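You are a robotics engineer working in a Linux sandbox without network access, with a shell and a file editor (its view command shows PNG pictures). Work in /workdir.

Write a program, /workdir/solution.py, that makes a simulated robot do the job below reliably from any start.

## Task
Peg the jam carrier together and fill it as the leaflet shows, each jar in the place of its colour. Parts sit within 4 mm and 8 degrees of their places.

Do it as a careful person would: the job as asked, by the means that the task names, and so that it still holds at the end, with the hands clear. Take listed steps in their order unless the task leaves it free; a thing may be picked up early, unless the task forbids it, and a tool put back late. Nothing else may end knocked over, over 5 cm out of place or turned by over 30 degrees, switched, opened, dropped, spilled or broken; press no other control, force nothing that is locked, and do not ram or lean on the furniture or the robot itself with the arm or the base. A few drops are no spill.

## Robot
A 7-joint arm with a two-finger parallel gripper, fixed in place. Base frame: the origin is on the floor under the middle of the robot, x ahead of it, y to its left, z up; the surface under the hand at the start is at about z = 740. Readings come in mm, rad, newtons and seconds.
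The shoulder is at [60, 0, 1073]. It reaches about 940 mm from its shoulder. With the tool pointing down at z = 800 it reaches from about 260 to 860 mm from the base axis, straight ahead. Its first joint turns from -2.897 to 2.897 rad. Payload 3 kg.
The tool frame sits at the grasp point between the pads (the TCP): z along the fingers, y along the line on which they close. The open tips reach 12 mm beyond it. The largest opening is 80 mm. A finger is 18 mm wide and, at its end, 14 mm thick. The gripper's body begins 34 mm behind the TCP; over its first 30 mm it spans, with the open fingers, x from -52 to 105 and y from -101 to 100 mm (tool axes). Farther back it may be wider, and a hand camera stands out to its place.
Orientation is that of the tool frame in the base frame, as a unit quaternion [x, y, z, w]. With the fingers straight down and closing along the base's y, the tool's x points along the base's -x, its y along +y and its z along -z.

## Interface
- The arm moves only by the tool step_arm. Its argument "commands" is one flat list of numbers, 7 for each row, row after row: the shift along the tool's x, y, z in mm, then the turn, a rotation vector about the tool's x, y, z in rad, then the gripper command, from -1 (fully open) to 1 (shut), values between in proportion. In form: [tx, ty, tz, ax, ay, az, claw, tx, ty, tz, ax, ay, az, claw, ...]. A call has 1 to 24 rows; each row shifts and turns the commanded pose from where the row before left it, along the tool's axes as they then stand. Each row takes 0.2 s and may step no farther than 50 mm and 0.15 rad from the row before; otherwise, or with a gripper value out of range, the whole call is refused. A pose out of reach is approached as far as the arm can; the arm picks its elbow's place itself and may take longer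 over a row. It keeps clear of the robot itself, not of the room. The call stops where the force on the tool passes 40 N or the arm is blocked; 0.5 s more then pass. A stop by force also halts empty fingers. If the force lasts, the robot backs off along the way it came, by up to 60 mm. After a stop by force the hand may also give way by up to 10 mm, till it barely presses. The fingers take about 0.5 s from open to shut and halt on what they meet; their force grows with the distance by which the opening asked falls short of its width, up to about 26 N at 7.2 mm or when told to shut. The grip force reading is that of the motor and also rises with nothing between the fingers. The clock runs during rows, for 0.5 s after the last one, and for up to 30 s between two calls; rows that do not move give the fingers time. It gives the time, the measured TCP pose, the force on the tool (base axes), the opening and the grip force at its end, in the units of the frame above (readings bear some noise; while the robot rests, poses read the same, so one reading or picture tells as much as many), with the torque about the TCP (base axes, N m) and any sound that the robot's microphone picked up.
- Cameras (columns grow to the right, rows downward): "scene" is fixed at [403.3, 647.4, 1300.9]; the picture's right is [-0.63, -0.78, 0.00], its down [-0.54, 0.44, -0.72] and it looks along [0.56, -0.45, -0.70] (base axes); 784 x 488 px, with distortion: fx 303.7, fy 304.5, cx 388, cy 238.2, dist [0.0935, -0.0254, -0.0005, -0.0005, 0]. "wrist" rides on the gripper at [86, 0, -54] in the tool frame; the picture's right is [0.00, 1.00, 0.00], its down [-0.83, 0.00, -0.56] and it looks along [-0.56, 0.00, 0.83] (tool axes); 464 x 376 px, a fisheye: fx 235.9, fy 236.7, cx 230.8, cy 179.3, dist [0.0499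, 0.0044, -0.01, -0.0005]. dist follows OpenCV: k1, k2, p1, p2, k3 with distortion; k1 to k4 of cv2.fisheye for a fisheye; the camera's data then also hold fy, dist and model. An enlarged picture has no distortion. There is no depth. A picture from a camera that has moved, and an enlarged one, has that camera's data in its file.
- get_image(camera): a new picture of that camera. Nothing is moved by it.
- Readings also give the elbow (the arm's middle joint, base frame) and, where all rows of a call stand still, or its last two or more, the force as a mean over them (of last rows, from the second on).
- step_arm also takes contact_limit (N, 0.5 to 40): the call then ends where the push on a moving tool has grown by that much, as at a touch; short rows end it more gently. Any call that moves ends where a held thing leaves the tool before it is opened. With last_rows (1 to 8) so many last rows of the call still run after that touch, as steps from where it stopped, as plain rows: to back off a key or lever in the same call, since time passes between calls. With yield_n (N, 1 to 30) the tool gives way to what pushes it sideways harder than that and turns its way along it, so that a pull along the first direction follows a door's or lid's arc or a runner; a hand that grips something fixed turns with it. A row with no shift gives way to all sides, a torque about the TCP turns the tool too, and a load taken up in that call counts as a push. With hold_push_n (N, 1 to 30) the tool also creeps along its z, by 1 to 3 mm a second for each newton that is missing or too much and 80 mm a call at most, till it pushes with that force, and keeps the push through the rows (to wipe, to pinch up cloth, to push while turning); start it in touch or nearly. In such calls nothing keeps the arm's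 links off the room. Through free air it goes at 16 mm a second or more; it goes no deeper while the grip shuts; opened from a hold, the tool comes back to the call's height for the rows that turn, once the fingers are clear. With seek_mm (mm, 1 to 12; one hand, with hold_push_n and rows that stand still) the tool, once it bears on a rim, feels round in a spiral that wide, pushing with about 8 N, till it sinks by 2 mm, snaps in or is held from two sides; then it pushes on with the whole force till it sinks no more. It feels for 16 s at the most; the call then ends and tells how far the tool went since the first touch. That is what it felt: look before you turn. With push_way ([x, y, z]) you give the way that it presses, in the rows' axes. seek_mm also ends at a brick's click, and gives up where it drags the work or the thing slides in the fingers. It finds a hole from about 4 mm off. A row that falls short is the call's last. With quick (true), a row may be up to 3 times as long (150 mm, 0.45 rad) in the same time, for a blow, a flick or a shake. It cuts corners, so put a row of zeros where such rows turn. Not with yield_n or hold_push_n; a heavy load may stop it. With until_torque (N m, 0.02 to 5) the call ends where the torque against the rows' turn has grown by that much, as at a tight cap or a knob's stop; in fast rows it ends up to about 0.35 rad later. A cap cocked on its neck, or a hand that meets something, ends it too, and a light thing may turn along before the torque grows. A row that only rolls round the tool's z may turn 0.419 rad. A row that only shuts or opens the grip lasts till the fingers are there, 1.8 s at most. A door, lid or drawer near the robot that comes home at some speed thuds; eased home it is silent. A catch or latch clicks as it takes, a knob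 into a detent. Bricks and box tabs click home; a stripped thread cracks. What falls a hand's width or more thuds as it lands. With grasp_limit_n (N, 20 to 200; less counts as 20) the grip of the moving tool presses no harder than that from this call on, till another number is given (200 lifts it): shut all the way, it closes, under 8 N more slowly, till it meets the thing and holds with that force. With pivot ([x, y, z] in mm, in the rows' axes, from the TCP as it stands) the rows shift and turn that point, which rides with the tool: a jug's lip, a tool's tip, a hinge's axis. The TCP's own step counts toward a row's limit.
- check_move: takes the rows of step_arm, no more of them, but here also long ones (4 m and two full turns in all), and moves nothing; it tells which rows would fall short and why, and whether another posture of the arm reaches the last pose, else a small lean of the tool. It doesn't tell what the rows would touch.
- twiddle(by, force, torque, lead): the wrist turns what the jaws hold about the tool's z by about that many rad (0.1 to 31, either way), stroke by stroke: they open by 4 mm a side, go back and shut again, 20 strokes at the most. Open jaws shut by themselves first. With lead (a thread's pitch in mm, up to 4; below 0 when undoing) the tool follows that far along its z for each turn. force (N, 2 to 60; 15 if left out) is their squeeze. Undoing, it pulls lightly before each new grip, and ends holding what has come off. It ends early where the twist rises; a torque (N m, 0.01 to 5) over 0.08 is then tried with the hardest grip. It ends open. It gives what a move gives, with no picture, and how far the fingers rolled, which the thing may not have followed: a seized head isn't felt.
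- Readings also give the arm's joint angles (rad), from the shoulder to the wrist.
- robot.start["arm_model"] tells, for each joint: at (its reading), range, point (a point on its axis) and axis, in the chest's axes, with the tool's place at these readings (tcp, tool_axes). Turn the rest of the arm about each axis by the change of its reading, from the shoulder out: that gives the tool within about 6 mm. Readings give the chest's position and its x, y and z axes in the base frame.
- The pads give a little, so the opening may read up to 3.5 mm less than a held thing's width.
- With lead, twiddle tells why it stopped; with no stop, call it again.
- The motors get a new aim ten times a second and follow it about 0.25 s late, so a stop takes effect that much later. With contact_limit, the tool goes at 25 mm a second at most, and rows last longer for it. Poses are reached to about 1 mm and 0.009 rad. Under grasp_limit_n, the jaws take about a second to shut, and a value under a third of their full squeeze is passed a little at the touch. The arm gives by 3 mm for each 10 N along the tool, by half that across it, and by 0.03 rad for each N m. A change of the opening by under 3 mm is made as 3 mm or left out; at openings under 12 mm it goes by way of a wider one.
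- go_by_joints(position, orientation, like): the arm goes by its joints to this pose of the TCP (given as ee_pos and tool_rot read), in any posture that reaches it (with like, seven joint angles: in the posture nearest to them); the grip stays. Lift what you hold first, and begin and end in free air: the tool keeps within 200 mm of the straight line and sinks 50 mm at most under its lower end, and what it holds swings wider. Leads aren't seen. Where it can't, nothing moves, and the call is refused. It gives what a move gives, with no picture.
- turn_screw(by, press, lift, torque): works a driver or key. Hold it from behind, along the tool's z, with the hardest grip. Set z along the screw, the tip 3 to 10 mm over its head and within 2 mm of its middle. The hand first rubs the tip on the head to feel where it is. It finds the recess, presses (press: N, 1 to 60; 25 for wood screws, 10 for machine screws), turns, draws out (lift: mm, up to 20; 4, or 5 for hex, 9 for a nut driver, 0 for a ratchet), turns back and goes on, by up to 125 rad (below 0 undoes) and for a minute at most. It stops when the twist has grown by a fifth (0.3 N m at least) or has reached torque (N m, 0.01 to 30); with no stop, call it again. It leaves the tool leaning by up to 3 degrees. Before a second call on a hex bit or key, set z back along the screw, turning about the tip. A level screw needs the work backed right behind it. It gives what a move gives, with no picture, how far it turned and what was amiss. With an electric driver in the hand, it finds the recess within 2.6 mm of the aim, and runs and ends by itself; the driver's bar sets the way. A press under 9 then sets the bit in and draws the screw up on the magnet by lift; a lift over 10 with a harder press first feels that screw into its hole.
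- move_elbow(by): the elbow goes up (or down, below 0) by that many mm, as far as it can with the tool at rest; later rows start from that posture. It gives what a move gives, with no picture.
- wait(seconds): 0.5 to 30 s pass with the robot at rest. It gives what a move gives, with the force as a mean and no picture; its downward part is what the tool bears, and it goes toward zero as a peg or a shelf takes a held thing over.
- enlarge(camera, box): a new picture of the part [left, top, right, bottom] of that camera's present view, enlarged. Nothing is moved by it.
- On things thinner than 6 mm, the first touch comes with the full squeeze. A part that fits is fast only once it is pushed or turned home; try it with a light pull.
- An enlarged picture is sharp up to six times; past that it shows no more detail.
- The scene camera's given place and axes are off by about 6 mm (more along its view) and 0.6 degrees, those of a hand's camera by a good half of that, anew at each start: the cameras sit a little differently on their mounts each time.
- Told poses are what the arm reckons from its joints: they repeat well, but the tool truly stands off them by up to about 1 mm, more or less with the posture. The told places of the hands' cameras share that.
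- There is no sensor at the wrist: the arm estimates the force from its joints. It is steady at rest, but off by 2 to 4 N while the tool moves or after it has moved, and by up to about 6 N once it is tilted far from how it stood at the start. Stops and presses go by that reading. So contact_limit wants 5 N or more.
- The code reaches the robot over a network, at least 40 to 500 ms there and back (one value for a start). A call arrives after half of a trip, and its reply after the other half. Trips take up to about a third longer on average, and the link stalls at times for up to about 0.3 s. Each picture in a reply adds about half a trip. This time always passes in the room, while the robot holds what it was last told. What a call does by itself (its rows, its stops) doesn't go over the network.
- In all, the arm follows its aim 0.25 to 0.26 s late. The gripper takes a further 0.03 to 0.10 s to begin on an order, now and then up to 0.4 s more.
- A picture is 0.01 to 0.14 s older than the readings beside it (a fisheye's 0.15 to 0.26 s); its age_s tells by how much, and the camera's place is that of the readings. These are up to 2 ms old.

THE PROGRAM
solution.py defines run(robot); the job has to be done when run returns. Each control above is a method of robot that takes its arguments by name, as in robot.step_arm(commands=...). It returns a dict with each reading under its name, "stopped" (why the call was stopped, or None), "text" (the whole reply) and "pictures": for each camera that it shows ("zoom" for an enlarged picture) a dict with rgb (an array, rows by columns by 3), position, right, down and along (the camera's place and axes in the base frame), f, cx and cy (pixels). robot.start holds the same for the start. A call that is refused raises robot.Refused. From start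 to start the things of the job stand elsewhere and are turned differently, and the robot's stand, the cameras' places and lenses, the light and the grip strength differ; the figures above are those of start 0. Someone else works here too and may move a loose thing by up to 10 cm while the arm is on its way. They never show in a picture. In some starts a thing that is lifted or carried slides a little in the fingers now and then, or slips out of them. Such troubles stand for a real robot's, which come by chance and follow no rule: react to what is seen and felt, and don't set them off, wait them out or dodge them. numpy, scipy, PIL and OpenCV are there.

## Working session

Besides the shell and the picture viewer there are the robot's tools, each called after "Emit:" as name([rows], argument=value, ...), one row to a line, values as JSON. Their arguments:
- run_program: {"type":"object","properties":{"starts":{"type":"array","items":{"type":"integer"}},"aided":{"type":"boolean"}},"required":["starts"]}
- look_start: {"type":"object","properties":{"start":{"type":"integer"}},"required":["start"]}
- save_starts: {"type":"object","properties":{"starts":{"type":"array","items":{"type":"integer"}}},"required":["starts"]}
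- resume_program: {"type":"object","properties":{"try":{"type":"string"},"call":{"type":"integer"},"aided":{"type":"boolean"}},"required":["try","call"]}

Start 0 reads:
clock: 0.0
ee_pos: [405.4, 241.2, 1063.5]
tool_rot: [0.001, 1.0, 0.0, 0.0]
wrist_force: [0.0, 0.0, 0.0]
torque: [0.0, 0.0, 0.0]
grip_width: 79.9
finger_force: 0.1
joint angles: [0.6, -0.374, 0.009, 2.484, 0.003, 1.031, 0.609]
elbow: [28.0, -21.0, 1396.8]
chest position: [0.0, -0.1, 1072.9]
chest axes: [[1.0, -0.0004, 0.0], [0.0004, 1.0, 0.0], [0.0, 0.0, 1.0]]
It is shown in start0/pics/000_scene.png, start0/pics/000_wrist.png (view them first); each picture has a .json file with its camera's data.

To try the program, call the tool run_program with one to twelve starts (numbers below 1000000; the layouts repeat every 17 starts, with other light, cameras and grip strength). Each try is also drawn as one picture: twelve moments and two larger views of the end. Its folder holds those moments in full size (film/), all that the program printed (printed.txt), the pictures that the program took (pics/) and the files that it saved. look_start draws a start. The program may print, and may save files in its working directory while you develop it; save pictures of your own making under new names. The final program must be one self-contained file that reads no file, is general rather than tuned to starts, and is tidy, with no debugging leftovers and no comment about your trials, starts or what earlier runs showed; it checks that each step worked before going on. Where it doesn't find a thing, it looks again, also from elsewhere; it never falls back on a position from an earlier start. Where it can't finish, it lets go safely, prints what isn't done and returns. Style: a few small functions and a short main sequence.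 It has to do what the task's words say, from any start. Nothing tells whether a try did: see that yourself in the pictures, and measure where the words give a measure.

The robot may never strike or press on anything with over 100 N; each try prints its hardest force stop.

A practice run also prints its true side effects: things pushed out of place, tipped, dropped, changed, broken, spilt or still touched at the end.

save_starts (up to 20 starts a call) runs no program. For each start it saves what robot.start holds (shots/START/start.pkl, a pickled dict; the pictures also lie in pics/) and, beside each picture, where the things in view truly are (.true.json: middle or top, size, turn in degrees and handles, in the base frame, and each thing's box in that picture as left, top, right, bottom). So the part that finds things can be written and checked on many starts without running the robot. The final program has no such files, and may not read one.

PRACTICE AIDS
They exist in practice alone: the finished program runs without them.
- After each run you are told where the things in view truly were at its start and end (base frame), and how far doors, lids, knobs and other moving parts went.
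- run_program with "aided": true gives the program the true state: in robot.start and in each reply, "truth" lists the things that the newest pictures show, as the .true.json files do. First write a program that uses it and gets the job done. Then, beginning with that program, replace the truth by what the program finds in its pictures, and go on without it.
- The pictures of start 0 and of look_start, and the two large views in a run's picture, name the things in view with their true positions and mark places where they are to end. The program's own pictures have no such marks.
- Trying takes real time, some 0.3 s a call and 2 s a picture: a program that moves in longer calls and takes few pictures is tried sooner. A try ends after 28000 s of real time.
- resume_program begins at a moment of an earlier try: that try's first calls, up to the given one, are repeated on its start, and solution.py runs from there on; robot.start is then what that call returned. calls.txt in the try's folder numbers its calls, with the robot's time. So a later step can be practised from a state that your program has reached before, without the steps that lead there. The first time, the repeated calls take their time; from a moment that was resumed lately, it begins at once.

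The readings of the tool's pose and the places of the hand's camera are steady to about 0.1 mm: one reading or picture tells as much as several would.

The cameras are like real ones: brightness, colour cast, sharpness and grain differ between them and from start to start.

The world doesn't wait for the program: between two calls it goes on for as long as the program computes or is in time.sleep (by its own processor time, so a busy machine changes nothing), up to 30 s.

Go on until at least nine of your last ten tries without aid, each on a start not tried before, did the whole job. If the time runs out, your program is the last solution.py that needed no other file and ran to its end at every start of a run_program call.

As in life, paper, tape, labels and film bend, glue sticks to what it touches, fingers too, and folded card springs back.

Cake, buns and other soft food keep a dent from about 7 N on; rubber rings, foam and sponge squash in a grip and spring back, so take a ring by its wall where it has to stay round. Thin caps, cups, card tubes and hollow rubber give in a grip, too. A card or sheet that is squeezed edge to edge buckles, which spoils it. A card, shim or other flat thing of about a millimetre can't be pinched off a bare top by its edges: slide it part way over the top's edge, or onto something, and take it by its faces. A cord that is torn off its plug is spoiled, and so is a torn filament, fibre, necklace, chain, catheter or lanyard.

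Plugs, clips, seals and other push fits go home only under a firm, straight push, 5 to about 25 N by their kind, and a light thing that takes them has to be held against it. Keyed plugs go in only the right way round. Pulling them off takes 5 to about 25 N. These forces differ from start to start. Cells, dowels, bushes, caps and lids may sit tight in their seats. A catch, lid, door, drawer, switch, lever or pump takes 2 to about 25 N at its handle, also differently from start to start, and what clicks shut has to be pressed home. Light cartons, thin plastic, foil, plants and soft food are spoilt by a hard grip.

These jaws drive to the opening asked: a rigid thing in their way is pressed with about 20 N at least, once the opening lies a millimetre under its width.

```bash
cd /workdir; ls -laR . | head -50; cat start0/pics/*.json; python3 -V; nproc; free -g
```

```text
.:
total 16
drwxr-xr-x  4 agent agent 4096 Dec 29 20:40 .
drwxr-xr-x 22 root  root  4096 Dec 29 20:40 ..
drwxr-xr-x  2 agent agent 4096 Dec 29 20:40 pics
drwxr-xr-x  3 agent agent 4096 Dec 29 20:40 start0

./pics:
total 8
drwxr-xr-x 2 agent agent 4096 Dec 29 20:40 .
drwxr-xr-x 4 agent agent 4096 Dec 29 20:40 ..

./start0:
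total 12
drwxr-xr-x 3 agent agent 4096 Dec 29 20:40 .
drwxr-xr-x 4 agent agent 4096 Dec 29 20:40 ..
drwxr-xr-x 2 agent agent 4096 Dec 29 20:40 pics

./start0/pics:
total 868
drwxr-xr-x 2 agent agent   4096 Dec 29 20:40 .
drwxr-xr-x 3 agent agent   4096 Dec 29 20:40 ..
-rw-r--r-- 1 agent agent    275 Jan  1  1970 000_scene.json
-rw-r--r-- 1 agent agent 572104 Jan  1  1970 000_scene.png
-rw-r--r-- 1 agent agent    268 Jan  1  1970 000_wrist.json
-rw-r--r-- 1 agent agent 295167 Jan  1  1970 000_wrist.png
{"position": [403.3, 647.4, 1300.9], "right": [-0.6266, -0.7794, 0.0], "down": [-0.5436, 0.437, -0.7166], "along": [0.5585, -0.449, -0.6975], "f": 303.7, "cx": 388.0, "cy": 238.2, "fy": 304.5, "dist": [0.0935, -0.0254, -0.0005, -0.0005, 0], "model": "radial", "age_s": 0.094}{"position": [319.3, 241.0, 1117.8], "right": [0.003, 1.0, 0.0017], "down": [0.8279, -0.0035, 0.5609], "along": [0.5609, -0.0003, -0.8279], "f": 235.9, "cx": 230.8, "cy": 179.3, "fy": 236.7, "dist": [0.0499, 0.0044, -0.01, -0.0005], "model": "fisheye", "age_s": 0.239}Python 3.13.15
2
               total        used        free      shared  buff/cache   available
Mem:               3           0           3           0           0           3
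Swap:              0           0           0
```

View /workdir/start0/pics/000_scene.png

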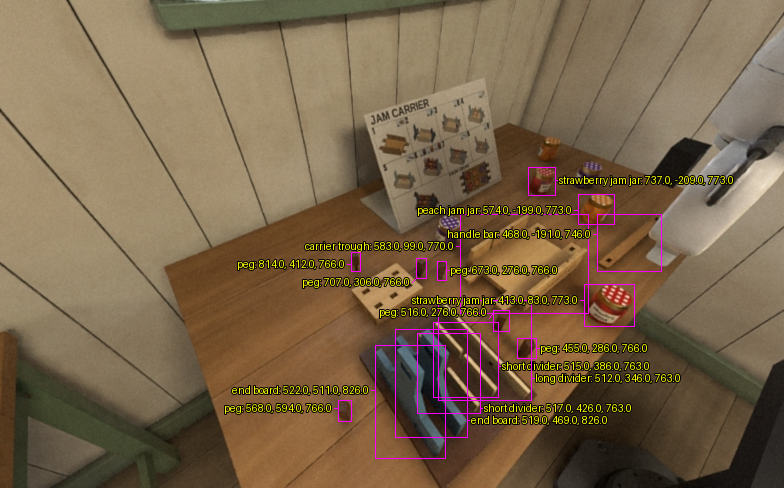

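View /workdir/start0/pics/000_wrist.png

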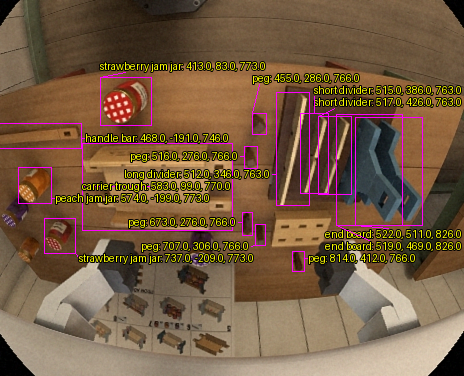

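Emit:
save_starts(starts=[0,1,2,3,4,5,6,7,8,9,10,11,12,13,14,15,16])

```text
shots/0: start.pkl, pics/000_scene.true.json, pics/000_wrist.true.json
shots/1: start.pkl, pics/000_scene.true.json, pics/000_wrist.true.json
shots/2: start.pkl, pics/000_scene.true.json, pics/000_wrist.true.json
shots/3: start.pkl, pics/000_scene.true.json, pics/000_wrist.true.json
shots/4: start.pkl, pics/000_scene.true.json, pics/000_wrist.true.json
shots/5: start.pkl, pics/000_scene.true.json, pics/000_wrist.true.json
shots/6: start.pkl, pics/000_scene.true.json, pics/000_wrist.true.json
shots/7: start.pkl, pics/000_scene.true.json, pics/000_wrist.true.json
shots/8: start.pkl, pics/000_scene.true.json, pics/000_wrist.true.json
shots/9: start.pkl, pics/000_scene.true.json, pics/000_wrist.true.json
shots/10: start.pkl, pics/000_scene.true.json, pics/000_wrist.true.json
shots/11: start.pkl, pics/000_scene.true.json, pics/000_wrist.true.json
shots/12: start.pkl, pics/000_scene.true.json, pics/000_wrist.true.json
shots/13: start.pkl, pics/000_scene.true.json, pics/000_wrist.true.json
shots/14: start.pkl, pics/000_scene.true.json, pics/000_wrist.true.json
shots/15: start.pkl, pics/000_scene.true.json, pics/000_wrist.true.json
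shots/16: start.pkl, pics/000_scene.true.json, pics/000_wrist.true.json
```

Emit:
look_start(start=1)

```text
clock: 0.0
ee_pos: [283.7, 361.8, 1029.4]
tool_rot: [0.0, 1.0, 0.0, 0.0]
wrist_force: [0.0, 0.0, 0.0]
torque: [0.0, 0.0, 0.0]
grip_width: 80.0
finger_force: 0.0
joint angles: [1.014, -0.318, 0.002, 2.525, 0.0, 0.934, 1.016]
elbow: [49.0, -17.1, 1399.1]
chest position: [-0.0, 0.1, 1072.9]
chest axes: [[1.0, 0.0002, 0.0], [-0.0002, 1.0, 0.0], [0.0, 0.0, 1.0]]
pictures: runs/002_start1/pics/000_scene.png, runs/002_start1/pics/000_wrist.png
```

```bash
cd /workdir; ls shots/0 shots/0/pics; cat shots/0/pics/000_scene.true.json; echo; python3 -c "
import pickle
d=pickle.load(open('shots/0/start.pkl','rb'))
for k,v in d.items():
    if k=='pictures':
        for c,p in v.items(): print(c,{a:(b if a!='rgb' else b.shape) for a,b in p.items()})
    else: print(k,v)
"; pip list 2>/dev/null
```

```text
shots/0:
pics
start.pkl

shots/0/pics:
000_scene.json
000_scene.png
000_scene.true.json
000_wrist.json
000_wrist.png
000_wrist.true.json
{"time_s": 0.0, "things": [{"name": "carrier trough", "centre": [583.0, 99.0, 770.0], "size": [292.0, 154.0, 60.0], "yaw": -91.0, "tilt": 0, "foot_top_z": [740.0, 800.0], "box": [460, 214, 588, 313]}, {"name": "end board", "centre": [522.0, 511.0, 826.0], "size": [12.0, 154.0, 162.0], "yaw": -93.0, "tilt": 0, "foot_top_z": [745.0, 907.0], "box": [375, 345, 445, 458]}, {"name": "short divider", "centre": [517.0, 426.0, 763.0], "size": [6.0, 141.0, 36.0], "yaw": -93.0, "tilt": 0, "foot_top_z": [745.0, 781.0], "box": [417, 333, 480, 413]}, {"name": "end board", "centre": [519.0, 469.0, 826.0], "size": [12.0, 154.0, 162.0], "yaw": -93.0, "tilt": 0, "foot_top_z": [745.0, 907.0], "box": [395, 329, 467, 437]}, {"name": "short divider", "centre":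 [515.0, 386.0, 763.0], "size": [6.0, 141.0, 36.0], "yaw": -93.0, "tilt": 0, "foot_top_z": [745.0, 781.0], "box": [433, 322, 498, 397]}, {"name": "long divider", "centre": [512.0, 346.0, 763.0], "size": [202.0, 6.0, 36.0], "yaw": -3.0, "tilt": 0, "foot_top_z": [745.0, 781.0], "box": [438, 300, 531, 400]}, {"name": "handle bar", "centre": [468.0, -191.0, 746.0], "size": [292.0, 22.0, 12.0], "yaw": -91.0, "tilt": 0, "foot_top_z": [740.0, 752.0], "box": [597, 214, 661, 271]}, {"name": "peg", "centre": [455.0, 286.0, 766.0], "size": [15.0, 15.0, 53.0], "yaw": 53.0, "tilt": 0, "foot_top_z": [740.0, 793.0], "box": [517, 338, 536, 358]}, {"name": "peg", "centre": [568.0, 594.0, 766.0], "size": [15.0, 15.0, 53.0], "yaw": 44.0, "tilt": 0, "foot_top_z": [740.0, 793.0], "box": [338, 400, 351, 421]}, {"name": "peg", "centre": [516.0, 276.0, 766.0], "size": [15.0, 15.0, 53.0], "yaw": -154.0, "tilt": 0, "foot_top_z": [740.0, 793.0], "box": [493, 310, 509, 331]}, {"name": "peg", "centre": [814.0, 412.0, 766.0], "size": [15.0, 15.0, 53.0], "yaw": 160.0, "tilt": 0, "foot_top_z": [740.0, 793.0], "box": [351, 252, 360, 271]}, {"name": "peg", "centre": [673.0, 276.0, 766.0], "size": [15.0, 15.0, 53.0], "yaw": 144.0, "tilt": 0, "foot_top_z": [740.0, 793.0], "box": [437, 261, 446, 280]}, {"name": "peg", "centre": [707.0, 306.0, 766.0], "size": [15.0, 15.0, 53.0], "yaw": 98.0, "tilt": 0, "foot_top_z": [740.0, 793.0], "box": [416, 258, 426, 278]}, {"name": "strawberry jam jar", "centre": [413.0, 83.0, 773.0], "size": [55.0, 55.0, 66.0], "yaw": -170.0, "tilt": 0, "foot_top_z": [740.0, 806.0], "box": [584, 284, 634, 326]}, {"name": "strawberry jam jar", "centre": [737.0, -209.0, 773.0], "size": [55.0, 55.0, 66.0], "yaw": -100.0, "tilt": 0, "foot_top_z": [740.0, 806.0], "box": [528, 167, 555, 195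]}, {"name": "peach jam jar", "centre": [574.0, -199.0, 773.0], "size": [55.0, 55.0, 66.0], "yaw": -63.0, "tilt": 0, "foot_top_z": [740.0, 806.0], "box": [578, 194, 614, 224]}]}
stopped None
text clock: 0.0
ee_pos: [405.4, 241.2, 1063.5]
tool_rot: [0.001, 1.0, 0.0, 0.0]
wrist_force: [0.0, 0.0, 0.0]
torque: [0.0, 0.0, 0.0]
grip_width: 79.9
finger_force: 0.1
joint angles: [0.6, -0.374, 0.009, 2.484, 0.003, 1.031, 0.609]
elbow: [28.0, -21.0, 1396.8]
chest position: [0.0, -0.1, 1072.9]
chest axes: [[1.0, -0.0004, 0.0], [0.0004, 1.0, 0.0], [0.0, 0.0, 1.0]]
clock 0.0
ee_pos [405.4, 241.2, 1063.5]
tool_rot [0.001, 1.0, 0.0, 0.0]
wrist_force [0.0, 0.0, 0.0]
torque [0.0, 0.0, 0.0]
grip_width 79.9
finger_force 0.1
joint angles [0.6, -0.374, 0.009, 2.484, 0.003, 1.031, 0.609]
elbow [28.0, -21.0, 1396.8]
chest position [0.0, -0.1, 1072.9]
chest axes [[1.0, -0.0004, 0.0], [0.0004, 1.0, 0.0], [0.0, 0.0, 1.0]]
scene {'position': array([ 403.3,  647.4, 1300.9]), 'right': array([-0.6266, -0.7794,  0.    ]), 'down': array([-0.5436,  0.437 , -0.7166]), 'along': array([ 0.5585, -0.449 , -0.6975]), 'f': 303.7, 'cx': 388.0, 'cy': 238.2, 'fy': 304.5, 'dist': array([ 0.0935, -0.0254, -0.0005, -0.0005,  0.    ]), 'model': 'radial', 'age_s': 0.094, 'rgb': (488, 784, 3)}
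wrist {'position': array([ 319.3,  241. , 1117.8]), 'right': array([0.003 , 1.    , 0.0017]), 'down': array([ 0.8279, -0.0035,  0.5609]), 'along': array([ 5.609e-01, -3.000e-04, -8.279e-01]), 'f': 235.9, 'cx': 230.8, 'cy': 179.3, 'fy': 236.7, 'dist': array([ 0.0499,  0.0044, -0.01  , -0.0005]), 'model': 'fisheye', 'age_s': 0.239, 'rgb': (376, 464, 3)}
arm_model {'at': [0.60057, -0.3735, 0.00838, 2.48413, 0.00436, 1.03114, 0.60825], 'range': [[-2.86234, 2.86234], [-1.72788, 1.72788], [-2.86234, 2.86234], [0.10472, 3.03687], [-2.86234, 2.86234], [-0.57596, 3.12414], [-3.64774, 2.07694]], 'point': [[60.0, 0.0, 0.0], [60.0, 0.0, 0.0], [-35.1, -65.2, 294.2], [27.9, -21.2, 324.3], [333.2, 191.0, 197.7], [333.2, 191.0, 197.7], [405.4, 241.2, 90.6]], 'axis': [[0.0, 0.0, 1.0], [-0.5652, 0.825, 0.0], [-0.301, -0.2062, 0.9311], [-0.5716, 0.8205, -0.0031], [0.7047, 0.489, -0.5141], [-0.5698, 0.8218, 0.0006], [-0.0006, 0.0003, -1.0]], 'slides': [False, False, False, False, False, False, False], 'tcp': [405.3, 241.2, -9.4], 'tool_axes': [[-1.0, 0.002, 0.0006], [0.002, 1.0, 0.0003], [-0.0006, 0.0003, -1.0]]}
```

View /workdir/runs/002_start1/pics/000_scene.png

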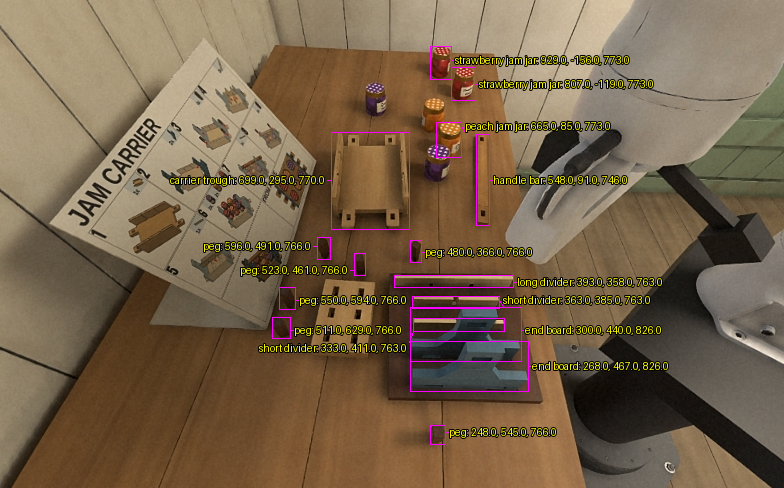

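```bash
cd /workdir; python3 -c "
import json,pickle
for s in range(17):
    d=pickle.load(open(f'shots/{s}/start.pkl','rb'))
    print('==',s,d['ee_pos'],d['tool_rot'],d['pictures']['scene']['position'],d['pictures']['scene']['along'],d['pictures']['scene']['f'],d['pictures']['wrist']['f'], d['chest position'])
    T={}
    for c in ['scene','wrist']:
        for t in json.load(open(f'shots/{s}/pics/000_{c}.true.json'))['things']:
            T[(t['name'],tuple(t['centre']))]=t
    for k in sorted(T): print('   ',k[0],T[k]['centre'],T[k]['yaw'], T[k]['size'] if s==0 else '')
" > layouts.txt; head -120 layouts.txt
python3 -c "
from PIL import Image
W=Image.new('RGB',(784*3,488*3))
for s in range(9):
    W.paste(Image.open(f'/workdir/shots/{s}/pics/000_scene.png'),(784*(s%3),488*(s//3)))
W.save('/workdir/m1.png')
W=Image.new('RGB',(784*3,488*3))
for s in range(9,17):
    W.paste(Image.open(f'/workdir/shots/{s}/pics/000_scene.png'),(784*((s-9)%3),488*((s-9)//3)))
W.save('/workdir/m2.png')
"
```

```text
== 0 [405.4, 241.2, 1063.5] [0.001, 1.0, 0.0, 0.0] [ 403.3  647.4 1300.9] [ 0.5585 -0.449  -0.6975] 303.7 235.9 [0.0, -0.1, 1072.9]
    carrier trough [583.0, 99.0, 770.0] -91.0 [292.0, 154.0, 60.0]
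    end board [519.0, 469.0, 826.0] -93.0 [12.0, 154.0, 162.0]
    end board [522.0, 511.0, 826.0] -93.0 [12.0, 154.0, 162.0]
    handle bar [468.0, -191.0, 746.0] -91.0 [292.0, 22.0, 12.0]
    long divider [512.0, 346.0, 763.0] -3.0 [202.0, 6.0, 36.0]
    peach jam jar [574.0, -199.0, 773.0] -63.0 [55.0, 55.0, 66.0]
    peg [455.0, 286.0, 766.0] 53.0 [15.0, 15.0, 53.0]
    peg [516.0, 276.0, 766.0] -154.0 [15.0, 15.0, 53.0]
    peg [568.0, 594.0, 766.0] 44.0 [15.0, 15.0, 53.0]
    peg [673.0, 276.0, 766.0] 144.0 [15.0, 15.0, 53.0]
    peg [707.0, 306.0, 766.0] 98.0 [15.0, 15.0, 53.0]
    peg [814.0, 412.0, 766.0] 160.0 [15.0, 15.0, 53.0]
    short divider [515.0, 386.0, 763.0] -93.0 [6.0, 141.0, 36.0]
    short divider [517.0, 426.0, 763.0] -93.0 [6.0, 141.0, 36.0]
    strawberry jam jar [413.0, 83.0, 773.0] -170.0 [55.0, 55.0, 66.0]
    strawberry jam jar [737.0, -209.0, 773.0] -100.0 [55.0, 55.0, 66.0]
== 1 [283.7, 361.8, 1029.4] [0.0, 1.0, 0.0, 0.0] [ 222.7  647.6 1300.4] [ 0.4616 -0.4036 -0.79  ] 345.9 235.9 [-0.0, 0.1, 1072.9]
    carrier trough [699.0, 295.0, 770.0] -39.0 
    end board [268.0, 467.0, 826.0] -41.0 
    end board [300.0, 440.0, 826.0] -41.0 
    handle bar [548.0, 91.0, 746.0] -49.0 
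    long divider [393.0, 358.0, 763.0] 49.0 
    peach jam jar [665.0, 85.0, 773.0] -66.0 
    peg [248.0, 545.0, 766.0] 138.0 
    peg [480.0, 366.0, 766.0] -172.0 
    peg [511.0, 629.0, 766.0] -112.0 
    peg [523.0, 461.0, 766.0] -115.0 
    peg [550.0, 594.0, 766.0] -52.0 
    peg [596.0, 491.0, 766.0] 111.0 
    short divider [333.0, 411.0, 763.0] -41.0 
    short divider [363.0, 385.0, 763.0] -41.0 
    strawberry jam jar [807.0, -119.0, 773.0] -96.0 
    strawberry jam jar [929.0, -156.0, 773.0] -34.0 
== 2 [233.0, 368.6, 1077.6] [-0.001, 1.0, 0.0, 0.0] [ 399.6  648.5 1459.4] [-0.0664 -0.2508 -0.9658] 304.3 235.9 [-0.2, -0.1, 1073.0]
    carrier trough [521.0, 442.0, 770.0] -143.0 
    end board [172.0, 635.0, 826.0] -43.0 
    end board [202.0, 606.0, 826.0] -43.0 
    handle bar [440.0, 235.0, 746.0] -44.0 
    long divider [293.0, 521.0, 763.0] 47.0 
    peach jam jar [839.0, 13.0, 773.0] 60.0 
    peg [94.0, 653.0, 766.0] -39.0 
    peg [233.0, 389.0, 766.0] -29.0 
    peg [283.0, 735.0, 766.0] 46.0 
    peg [329.0, 736.0, 747.0] -79.0 
    peg [367.0, 803.0, 766.0] -146.0 
    peg [527.0, 644.0, 766.0] 153.0 
    short divider [234.0, 576.0, 763.0] -43.0 
    short divider [264.0, 549.0, 763.0] -43.0 
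    strawberry jam jar [619.0, 109.0, 773.0] 171.0 
    strawberry jam jar [833.0, 169.0, 773.0] 28.0 
== 3 [423.6, 237.0, 1080.9] [0.001, 1.0, 0.001, 0.0] [ 219.5  647.5 1459.7] [-0.0786 -0.4199 -0.9042] 320.9 235.9 [0.1, -0.1, 1073.0]
    carrier trough [306.0, 590.0, 770.0] -102.0 
    end board [-60.0, 482.0, 826.0] 1.0 
    end board [-18.0, 483.0, 826.0] 1.0 
    handle bar [375.0, 382.0, 746.0] 172.0 
    long divider [106.0, 485.0, 763.0] 91.0 
    peach jam jar [624.0, 515.0, 773.0] -77.0 
    peg [-95.0, 672.0, 766.0] 22.0 
    peg [-38.0, 655.0, 766.0] 26.0 
    peg [25.0, 775.0, 766.0] -1.0 
    peg [130.0, 749.0, 766.0] -152.0 
    peg [163.0, 524.0, 766.0] 101.0 
    peg [167.0, 615.0, 766.0] 43.0 
    short divider [26.0, 484.0, 763.0] 1.0 
    short divider [66.0, 485.0, 763.0] 1.0 
    strawberry jam jar [456.0, 481.0, 773.0] -178.0 
    strawberry jam jar [669.0, 608.0, 773.0] 52.0 
== 4 [437.6, 208.7, 1069.1] [-0.001, 1.0, 0.0, 0.0] [  53.2  647.6 1300.7] [ 0.5392 -0.4223 -0.7287] 306.9 235.9 [-0.1, -0.0, 1073.1]
    carrier trough [535.0, 260.0, 770.0] -41.0 
    end board [200.0, 523.0, 826.0] -48.0 
    end board [228.0, 492.0, 826.0] -48.0 
    handle bar [412.0, 204.0, 746.0] -44.0 
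    long divider [311.0, 400.0, 763.0] 42.0 
    peach jam jar [705.0, -104.0, 773.0] -129.0 
    peg [136.0, 560.0, 766.0] -44.0 
    peg [343.0, 346.0, 766.0] -80.0 
    peg [352.0, 631.0, 766.0] -138.0 
    peg [356.0, 724.0, 766.0] 125.0 
    peg [398.0, 374.0, 766.0] -12.0 
    peg [684.0, 293.0, 766.0] 7.0 
    short divider [257.0, 459.0, 763.0] -48.0 
    short divider [284.0, 429.0, 763.0] -48.0 
    strawberry jam jar [636.0, 54.0, 773.0] -43.0 
    strawberry jam jar [938.0, 115.0, 773.0] -51.0 
== 5 [376.2, 273.7, 1024.7] [0.0, 1.0, 0.0, 0.0] [ 400.4  647.9 1459.6] [ 0.0635 -0.3495 -0.9348] 368.5 235.9 [-0.1, 0.1, 1073.0]
    carrier trough [527.0, 265.0, 770.0] -49.0 
    end board [238.0, 496.0, 826.0] -50.0 
    end board [265.0, 463.0, 826.0] -50.0 
    handle bar [438.0, 179.0, 746.0] -48.0 
    long divider [344.0, 368.0, 763.0] 40.0 
    peach jam jar [822.0, -7.0, 773.0] -53.0 
    peg [269.0, 627.0, 766.0] -161.0 
    peg [421.0, 691.0, 766.0] 40.0 
    peg [543.0, 415.0, 766.0] -24.0 
    peg [580.0, 481.0, 766.0] -78.0 
    peg [608.0, 457.0, 766.0] 34.0 
    peg [644.0, 319.0, 766.0] 127.0 
    short divider [293.0, 430.0, 763.0] -50.0 
    short divider [319.0, 399.0, 763.0] -50.0 
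    strawberry jam jar [600.0, 33.0, 773.0] 77.0 
    strawberry jam jar [838.0, 129.0, 773.0] -88.0 
== 6 [337.1, 349.0, 1094.0] [0.0, 1.0, 0.0, 0.0] [ 399.7  499.  1299.2] [-0.0426 -0.1676 -0.9849] 257.1 235.9 [0.1, -0.1, 1072.8]
    carrier trough [541.0, 354.0, 770.0] -43.0 
    end board [165.0, 613.0, 826.0] -44.0 
    end board [195.0, 584.0, 826.0] -44.0 
    handle bar [465.0, 242.0, 746.0] -47.0 
    long divider [283.0, 497.0, 763.0] 46.0 
    peach jam jar [601.0, 70.0, 773.0] -49.0 
    peg [142.0, 724.0, 766.0] 158.0 
    peg [288.0, 721.0, 766.0] 146.0 
    peg [398.0, 494.0, 766.0] 118.0 
    peg [405.0, 536.0, 766.0] -117.0 
    peg [464.0, 750.0, 766.0] -152.0 
    peg [480.0, 585.0, 766.0] 176.0 
    short divider [226.0, 553.0, 763.0] -44.0 
    short divider [255.0, 525.0, 763.0] -44.0 
    strawberry jam jar [691.0, 135.0, 773.0] -158.0 
    strawberry jam jar [857.0, 265.0, 773.0] -43.0 
== 7 [12.1, 386.8, 999.5] [0.0, 1.0, 0.0, 0.0] [  51.   647.8 1459.7] [ 0.1792 -0.3731 -0.9103] 330.4 235.9 [0.0, -0.0, 1072.9]
```

View /workdir/m1.png

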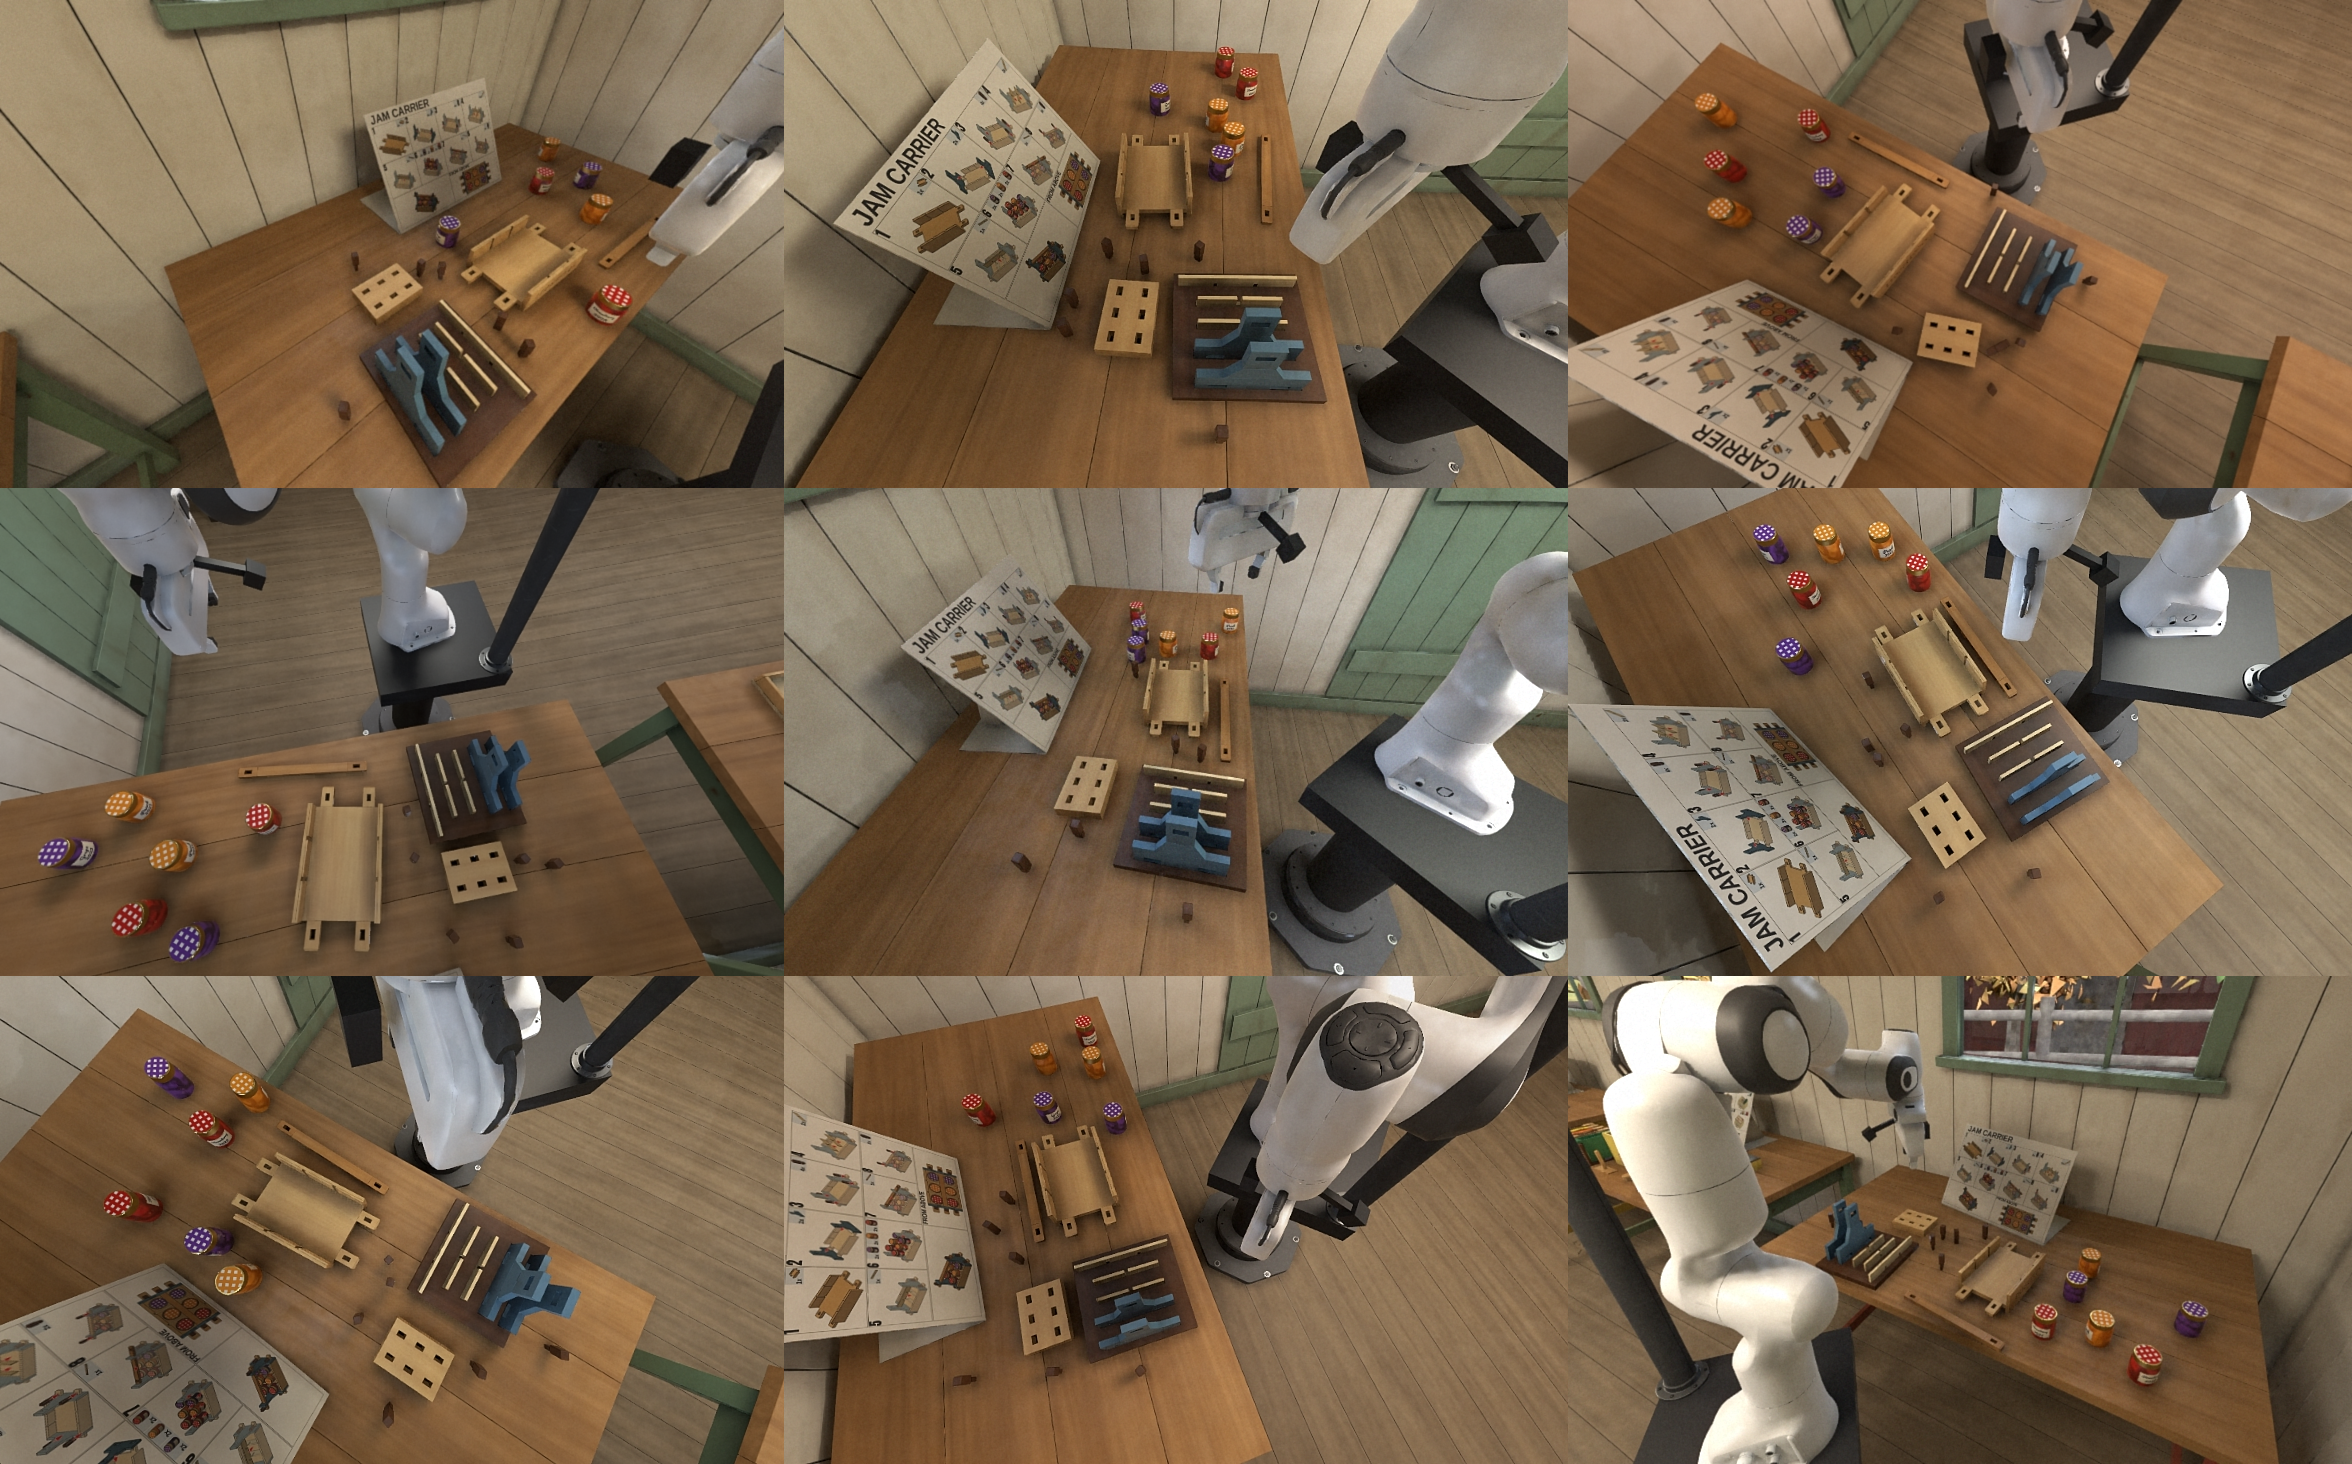

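View /workdir/m2.png

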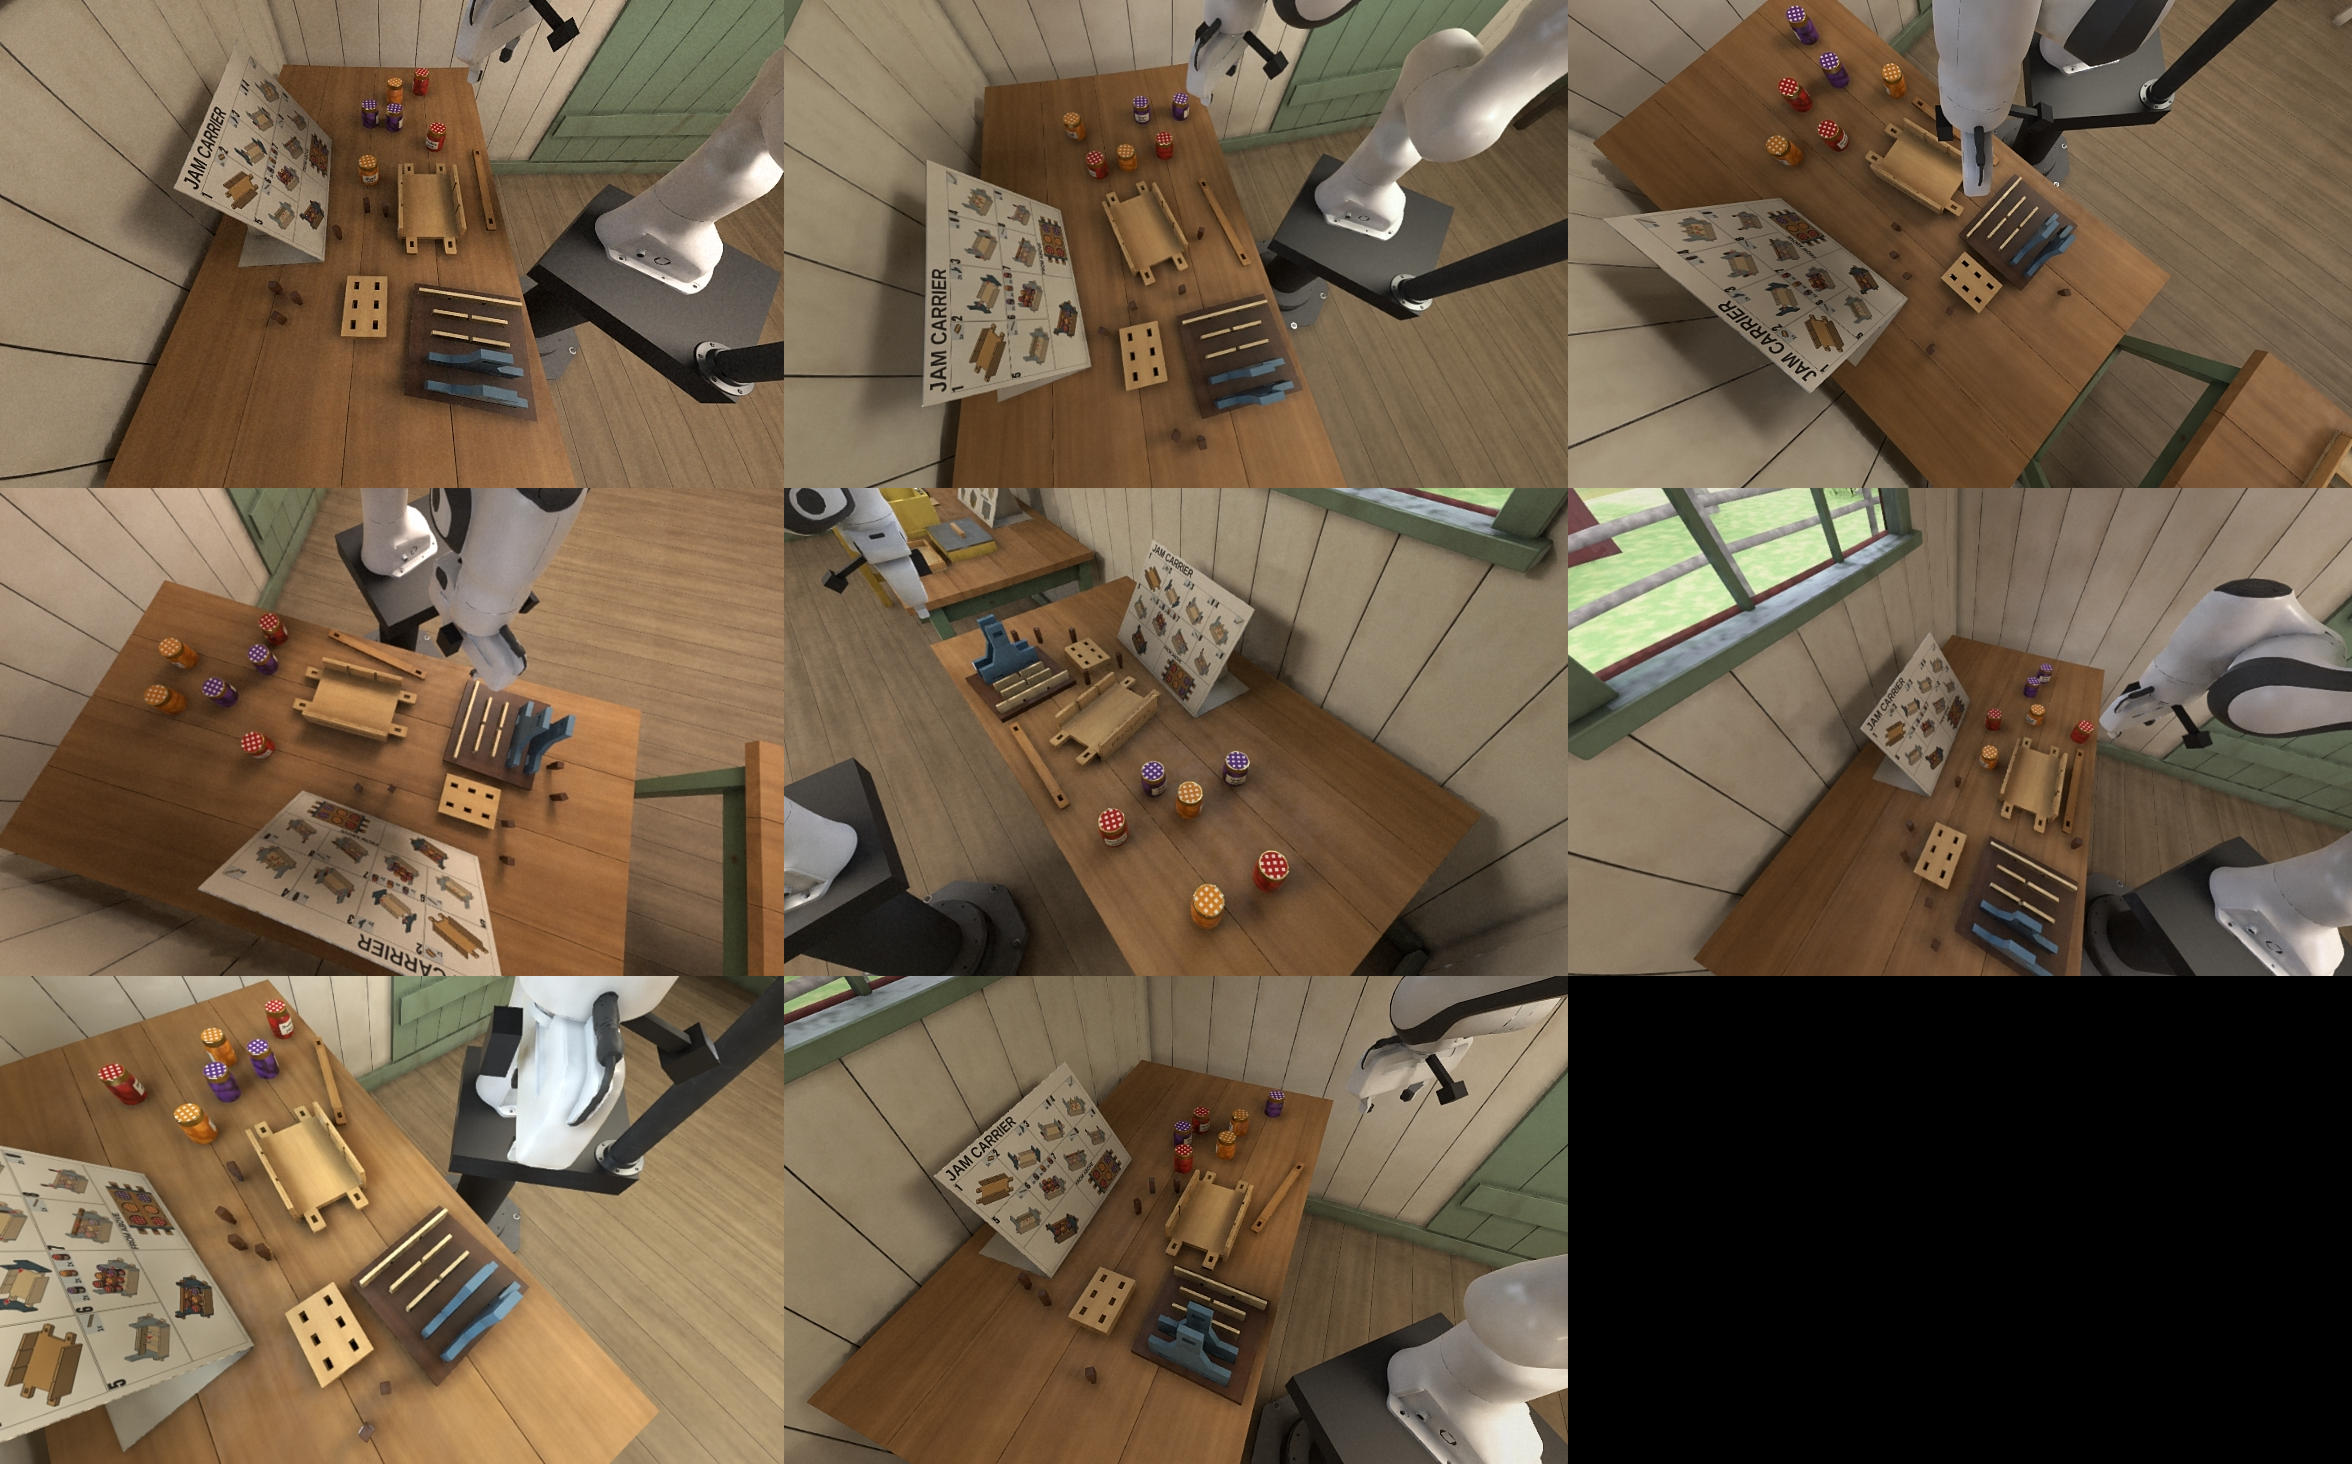

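```bash
cd /workdir; grep -c . layouts.txt; grep -E "==|747|trough|handle" layouts.txt | cut -c1-100 | sed -n 20,200p
cat > solution.py <<'E'
import numpy as np
from scipy.spatial.transform import Rotation as Rot
def run(robot):
    print([m for m in dir(robot) if not m.startswith('_')])
    print(robot.start.keys())
    print(robot.start.get('truth'))
    r=robot.enlarge(camera='scene',box=[355,70,510,240])
    print(r['text']); print({k:(v if k!='rgb' else v.shape) for k,v in r['pictures']['zoom'].items()})
    r=robot.enlarge(camera='wrist',box=[100,250,250,376])
    print(r['text']); print({k:(v if k!='rgb' else v.shape) for k,v in r['pictures']['zoom'].items()})
    r=robot.enlarge(camera='wrist',box=[70,130,250,250])
    print({k:(v if k!='rgb' else v.shape) for k,v in r['pictures']['zoom'].items()})
    r=robot.enlarge(camera='wrist',box=[260,80,440,260])
    print({k:(v if k!='rgb' else v.shape) for k,v in r['pictures']['zoom'].items()})
    r=robot.step_arm(commands=[-40,0,0,0,0.1,0,-1, -40,0,0,0,0.0,0,-1])
    print(r['text'], r['pictures'].keys(), [k for k in r])
    r=robot.check_move(commands=[-400,0,0,0,0.1,0,-1, -400,0,0,0,0.0,0,-1])
    print(r)
E
```

```text
289
== 6 [337.1, 349.0, 1094.0] [0.0, 1.0, 0.0, 0.0] [ 399.7  499.  1299.2] [-0.0426 -0.1676 -0.9849] 25
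    carrier trough [541.0, 354.0, 770.0] -43.0 
    handle bar [465.0, 242.0, 746.0] -47.0 
== 7 [12.1, 386.8, 999.5] [0.0, 1.0, 0.0, 0.0] [  51.   647.8 1459.7] [ 0.1792 -0.3731 -0.9103] 330.
    carrier trough [443.0, 377.0, 770.0] -44.0 
    handle bar [536.0, 449.0, 746.0] -45.0 
== 8 [363.6, 425.5, 1071.5] [0.001, 1.0, 0.0, 0.0] [ 221.4 -495.2 1462. ] [ 0.2448  0.8227 -0.513 ] 
    carrier trough [574.0, 272.0, 770.0] -142.0 
    handle bar [397.0, 167.0, 746.0] 128.0 
== 9 [459.1, 157.0, 1040.1] [-0.001, 1.0, 0.0, 0.0] [ 222.2  648.  1300. ] [ 0.3698 -0.3434 -0.8633]
    carrier trough [449.0, 281.0, 770.0] -45.0 
    handle bar [392.0, 114.0, 746.0] -46.0 
== 10 [417.0, 165.7, 1066.9] [-0.001, 1.0, 0.0, 0.0] [ 221.3  648.  1459.7] [ 0.2221 -0.3477 -0.9109
    carrier trough [466.0, 389.0, 770.0] -32.0 
    handle bar [309.0, 241.0, 746.0] -35.0 
== 11 [362.4, 427.0, 1028.2] [-0.001, 1.0, 0.0, 0.0] [ 400.   649.  1459.2] [-0.0086 -0.1689 -0.9856
    carrier trough [469.0, 347.0, 770.0] -35.0 
    handle bar [381.0, 238.0, 746.0] -42.0 
== 12 [153.0, 474.1, 996.0] [0.0, 1.0, 0.0, 0.0] [ 399.3  648.6 1459.4] [-0.1279 -0.2421 -0.9618] 29
    carrier trough [343.0, 377.0, 770.0] -43.0 
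    handle bar [232.0, 279.0, 746.0] -54.0 
== 13 [434.8, 215.0, 1040.7] [0.001, 1.0, 0.0, 0.0] [ 402.4 -647.  1460.6] [ 0.4089  0.5172 -0.7519]
    carrier trough [677.0, -53.0, 770.0] 15.0 
    handle bar [475.0, -61.0, 746.0] -92.0 
== 14 [420.2, 147.4, 1023.6] [0.0, 1.0, 0.0, 0.0] [ 223.5  648.6 1460.5] [ 0.5936 -0.2341 -0.77  ] 2
    carrier trough [485.0, 283.0, 770.0] -45.0 
    handle bar [424.0, 176.0, 746.0] -47.0 
== 15 [135.6, 397.0, 1053.9] [0.0, 1.0, 0.0, 0.0] [ 220.5  647.4 1299.8] [ 0.0854 -0.4406 -0.8936] 3
    carrier trough [452.0, 305.0, 770.0] -48.0 
    handle bar [480.0, 52.0, 746.0] -63.0 
== 16 [469.0, -101.3, 1054.9] [-0.001, 1.0, 0.0, 0.0] [  53.5  498.7 1460.5] [ 0.589  -0.2371 -0.772
    carrier trough [552.0, 198.0, 770.0] -45.0 
    handle bar [555.0, -8.0, 746.0] -57.0 
```

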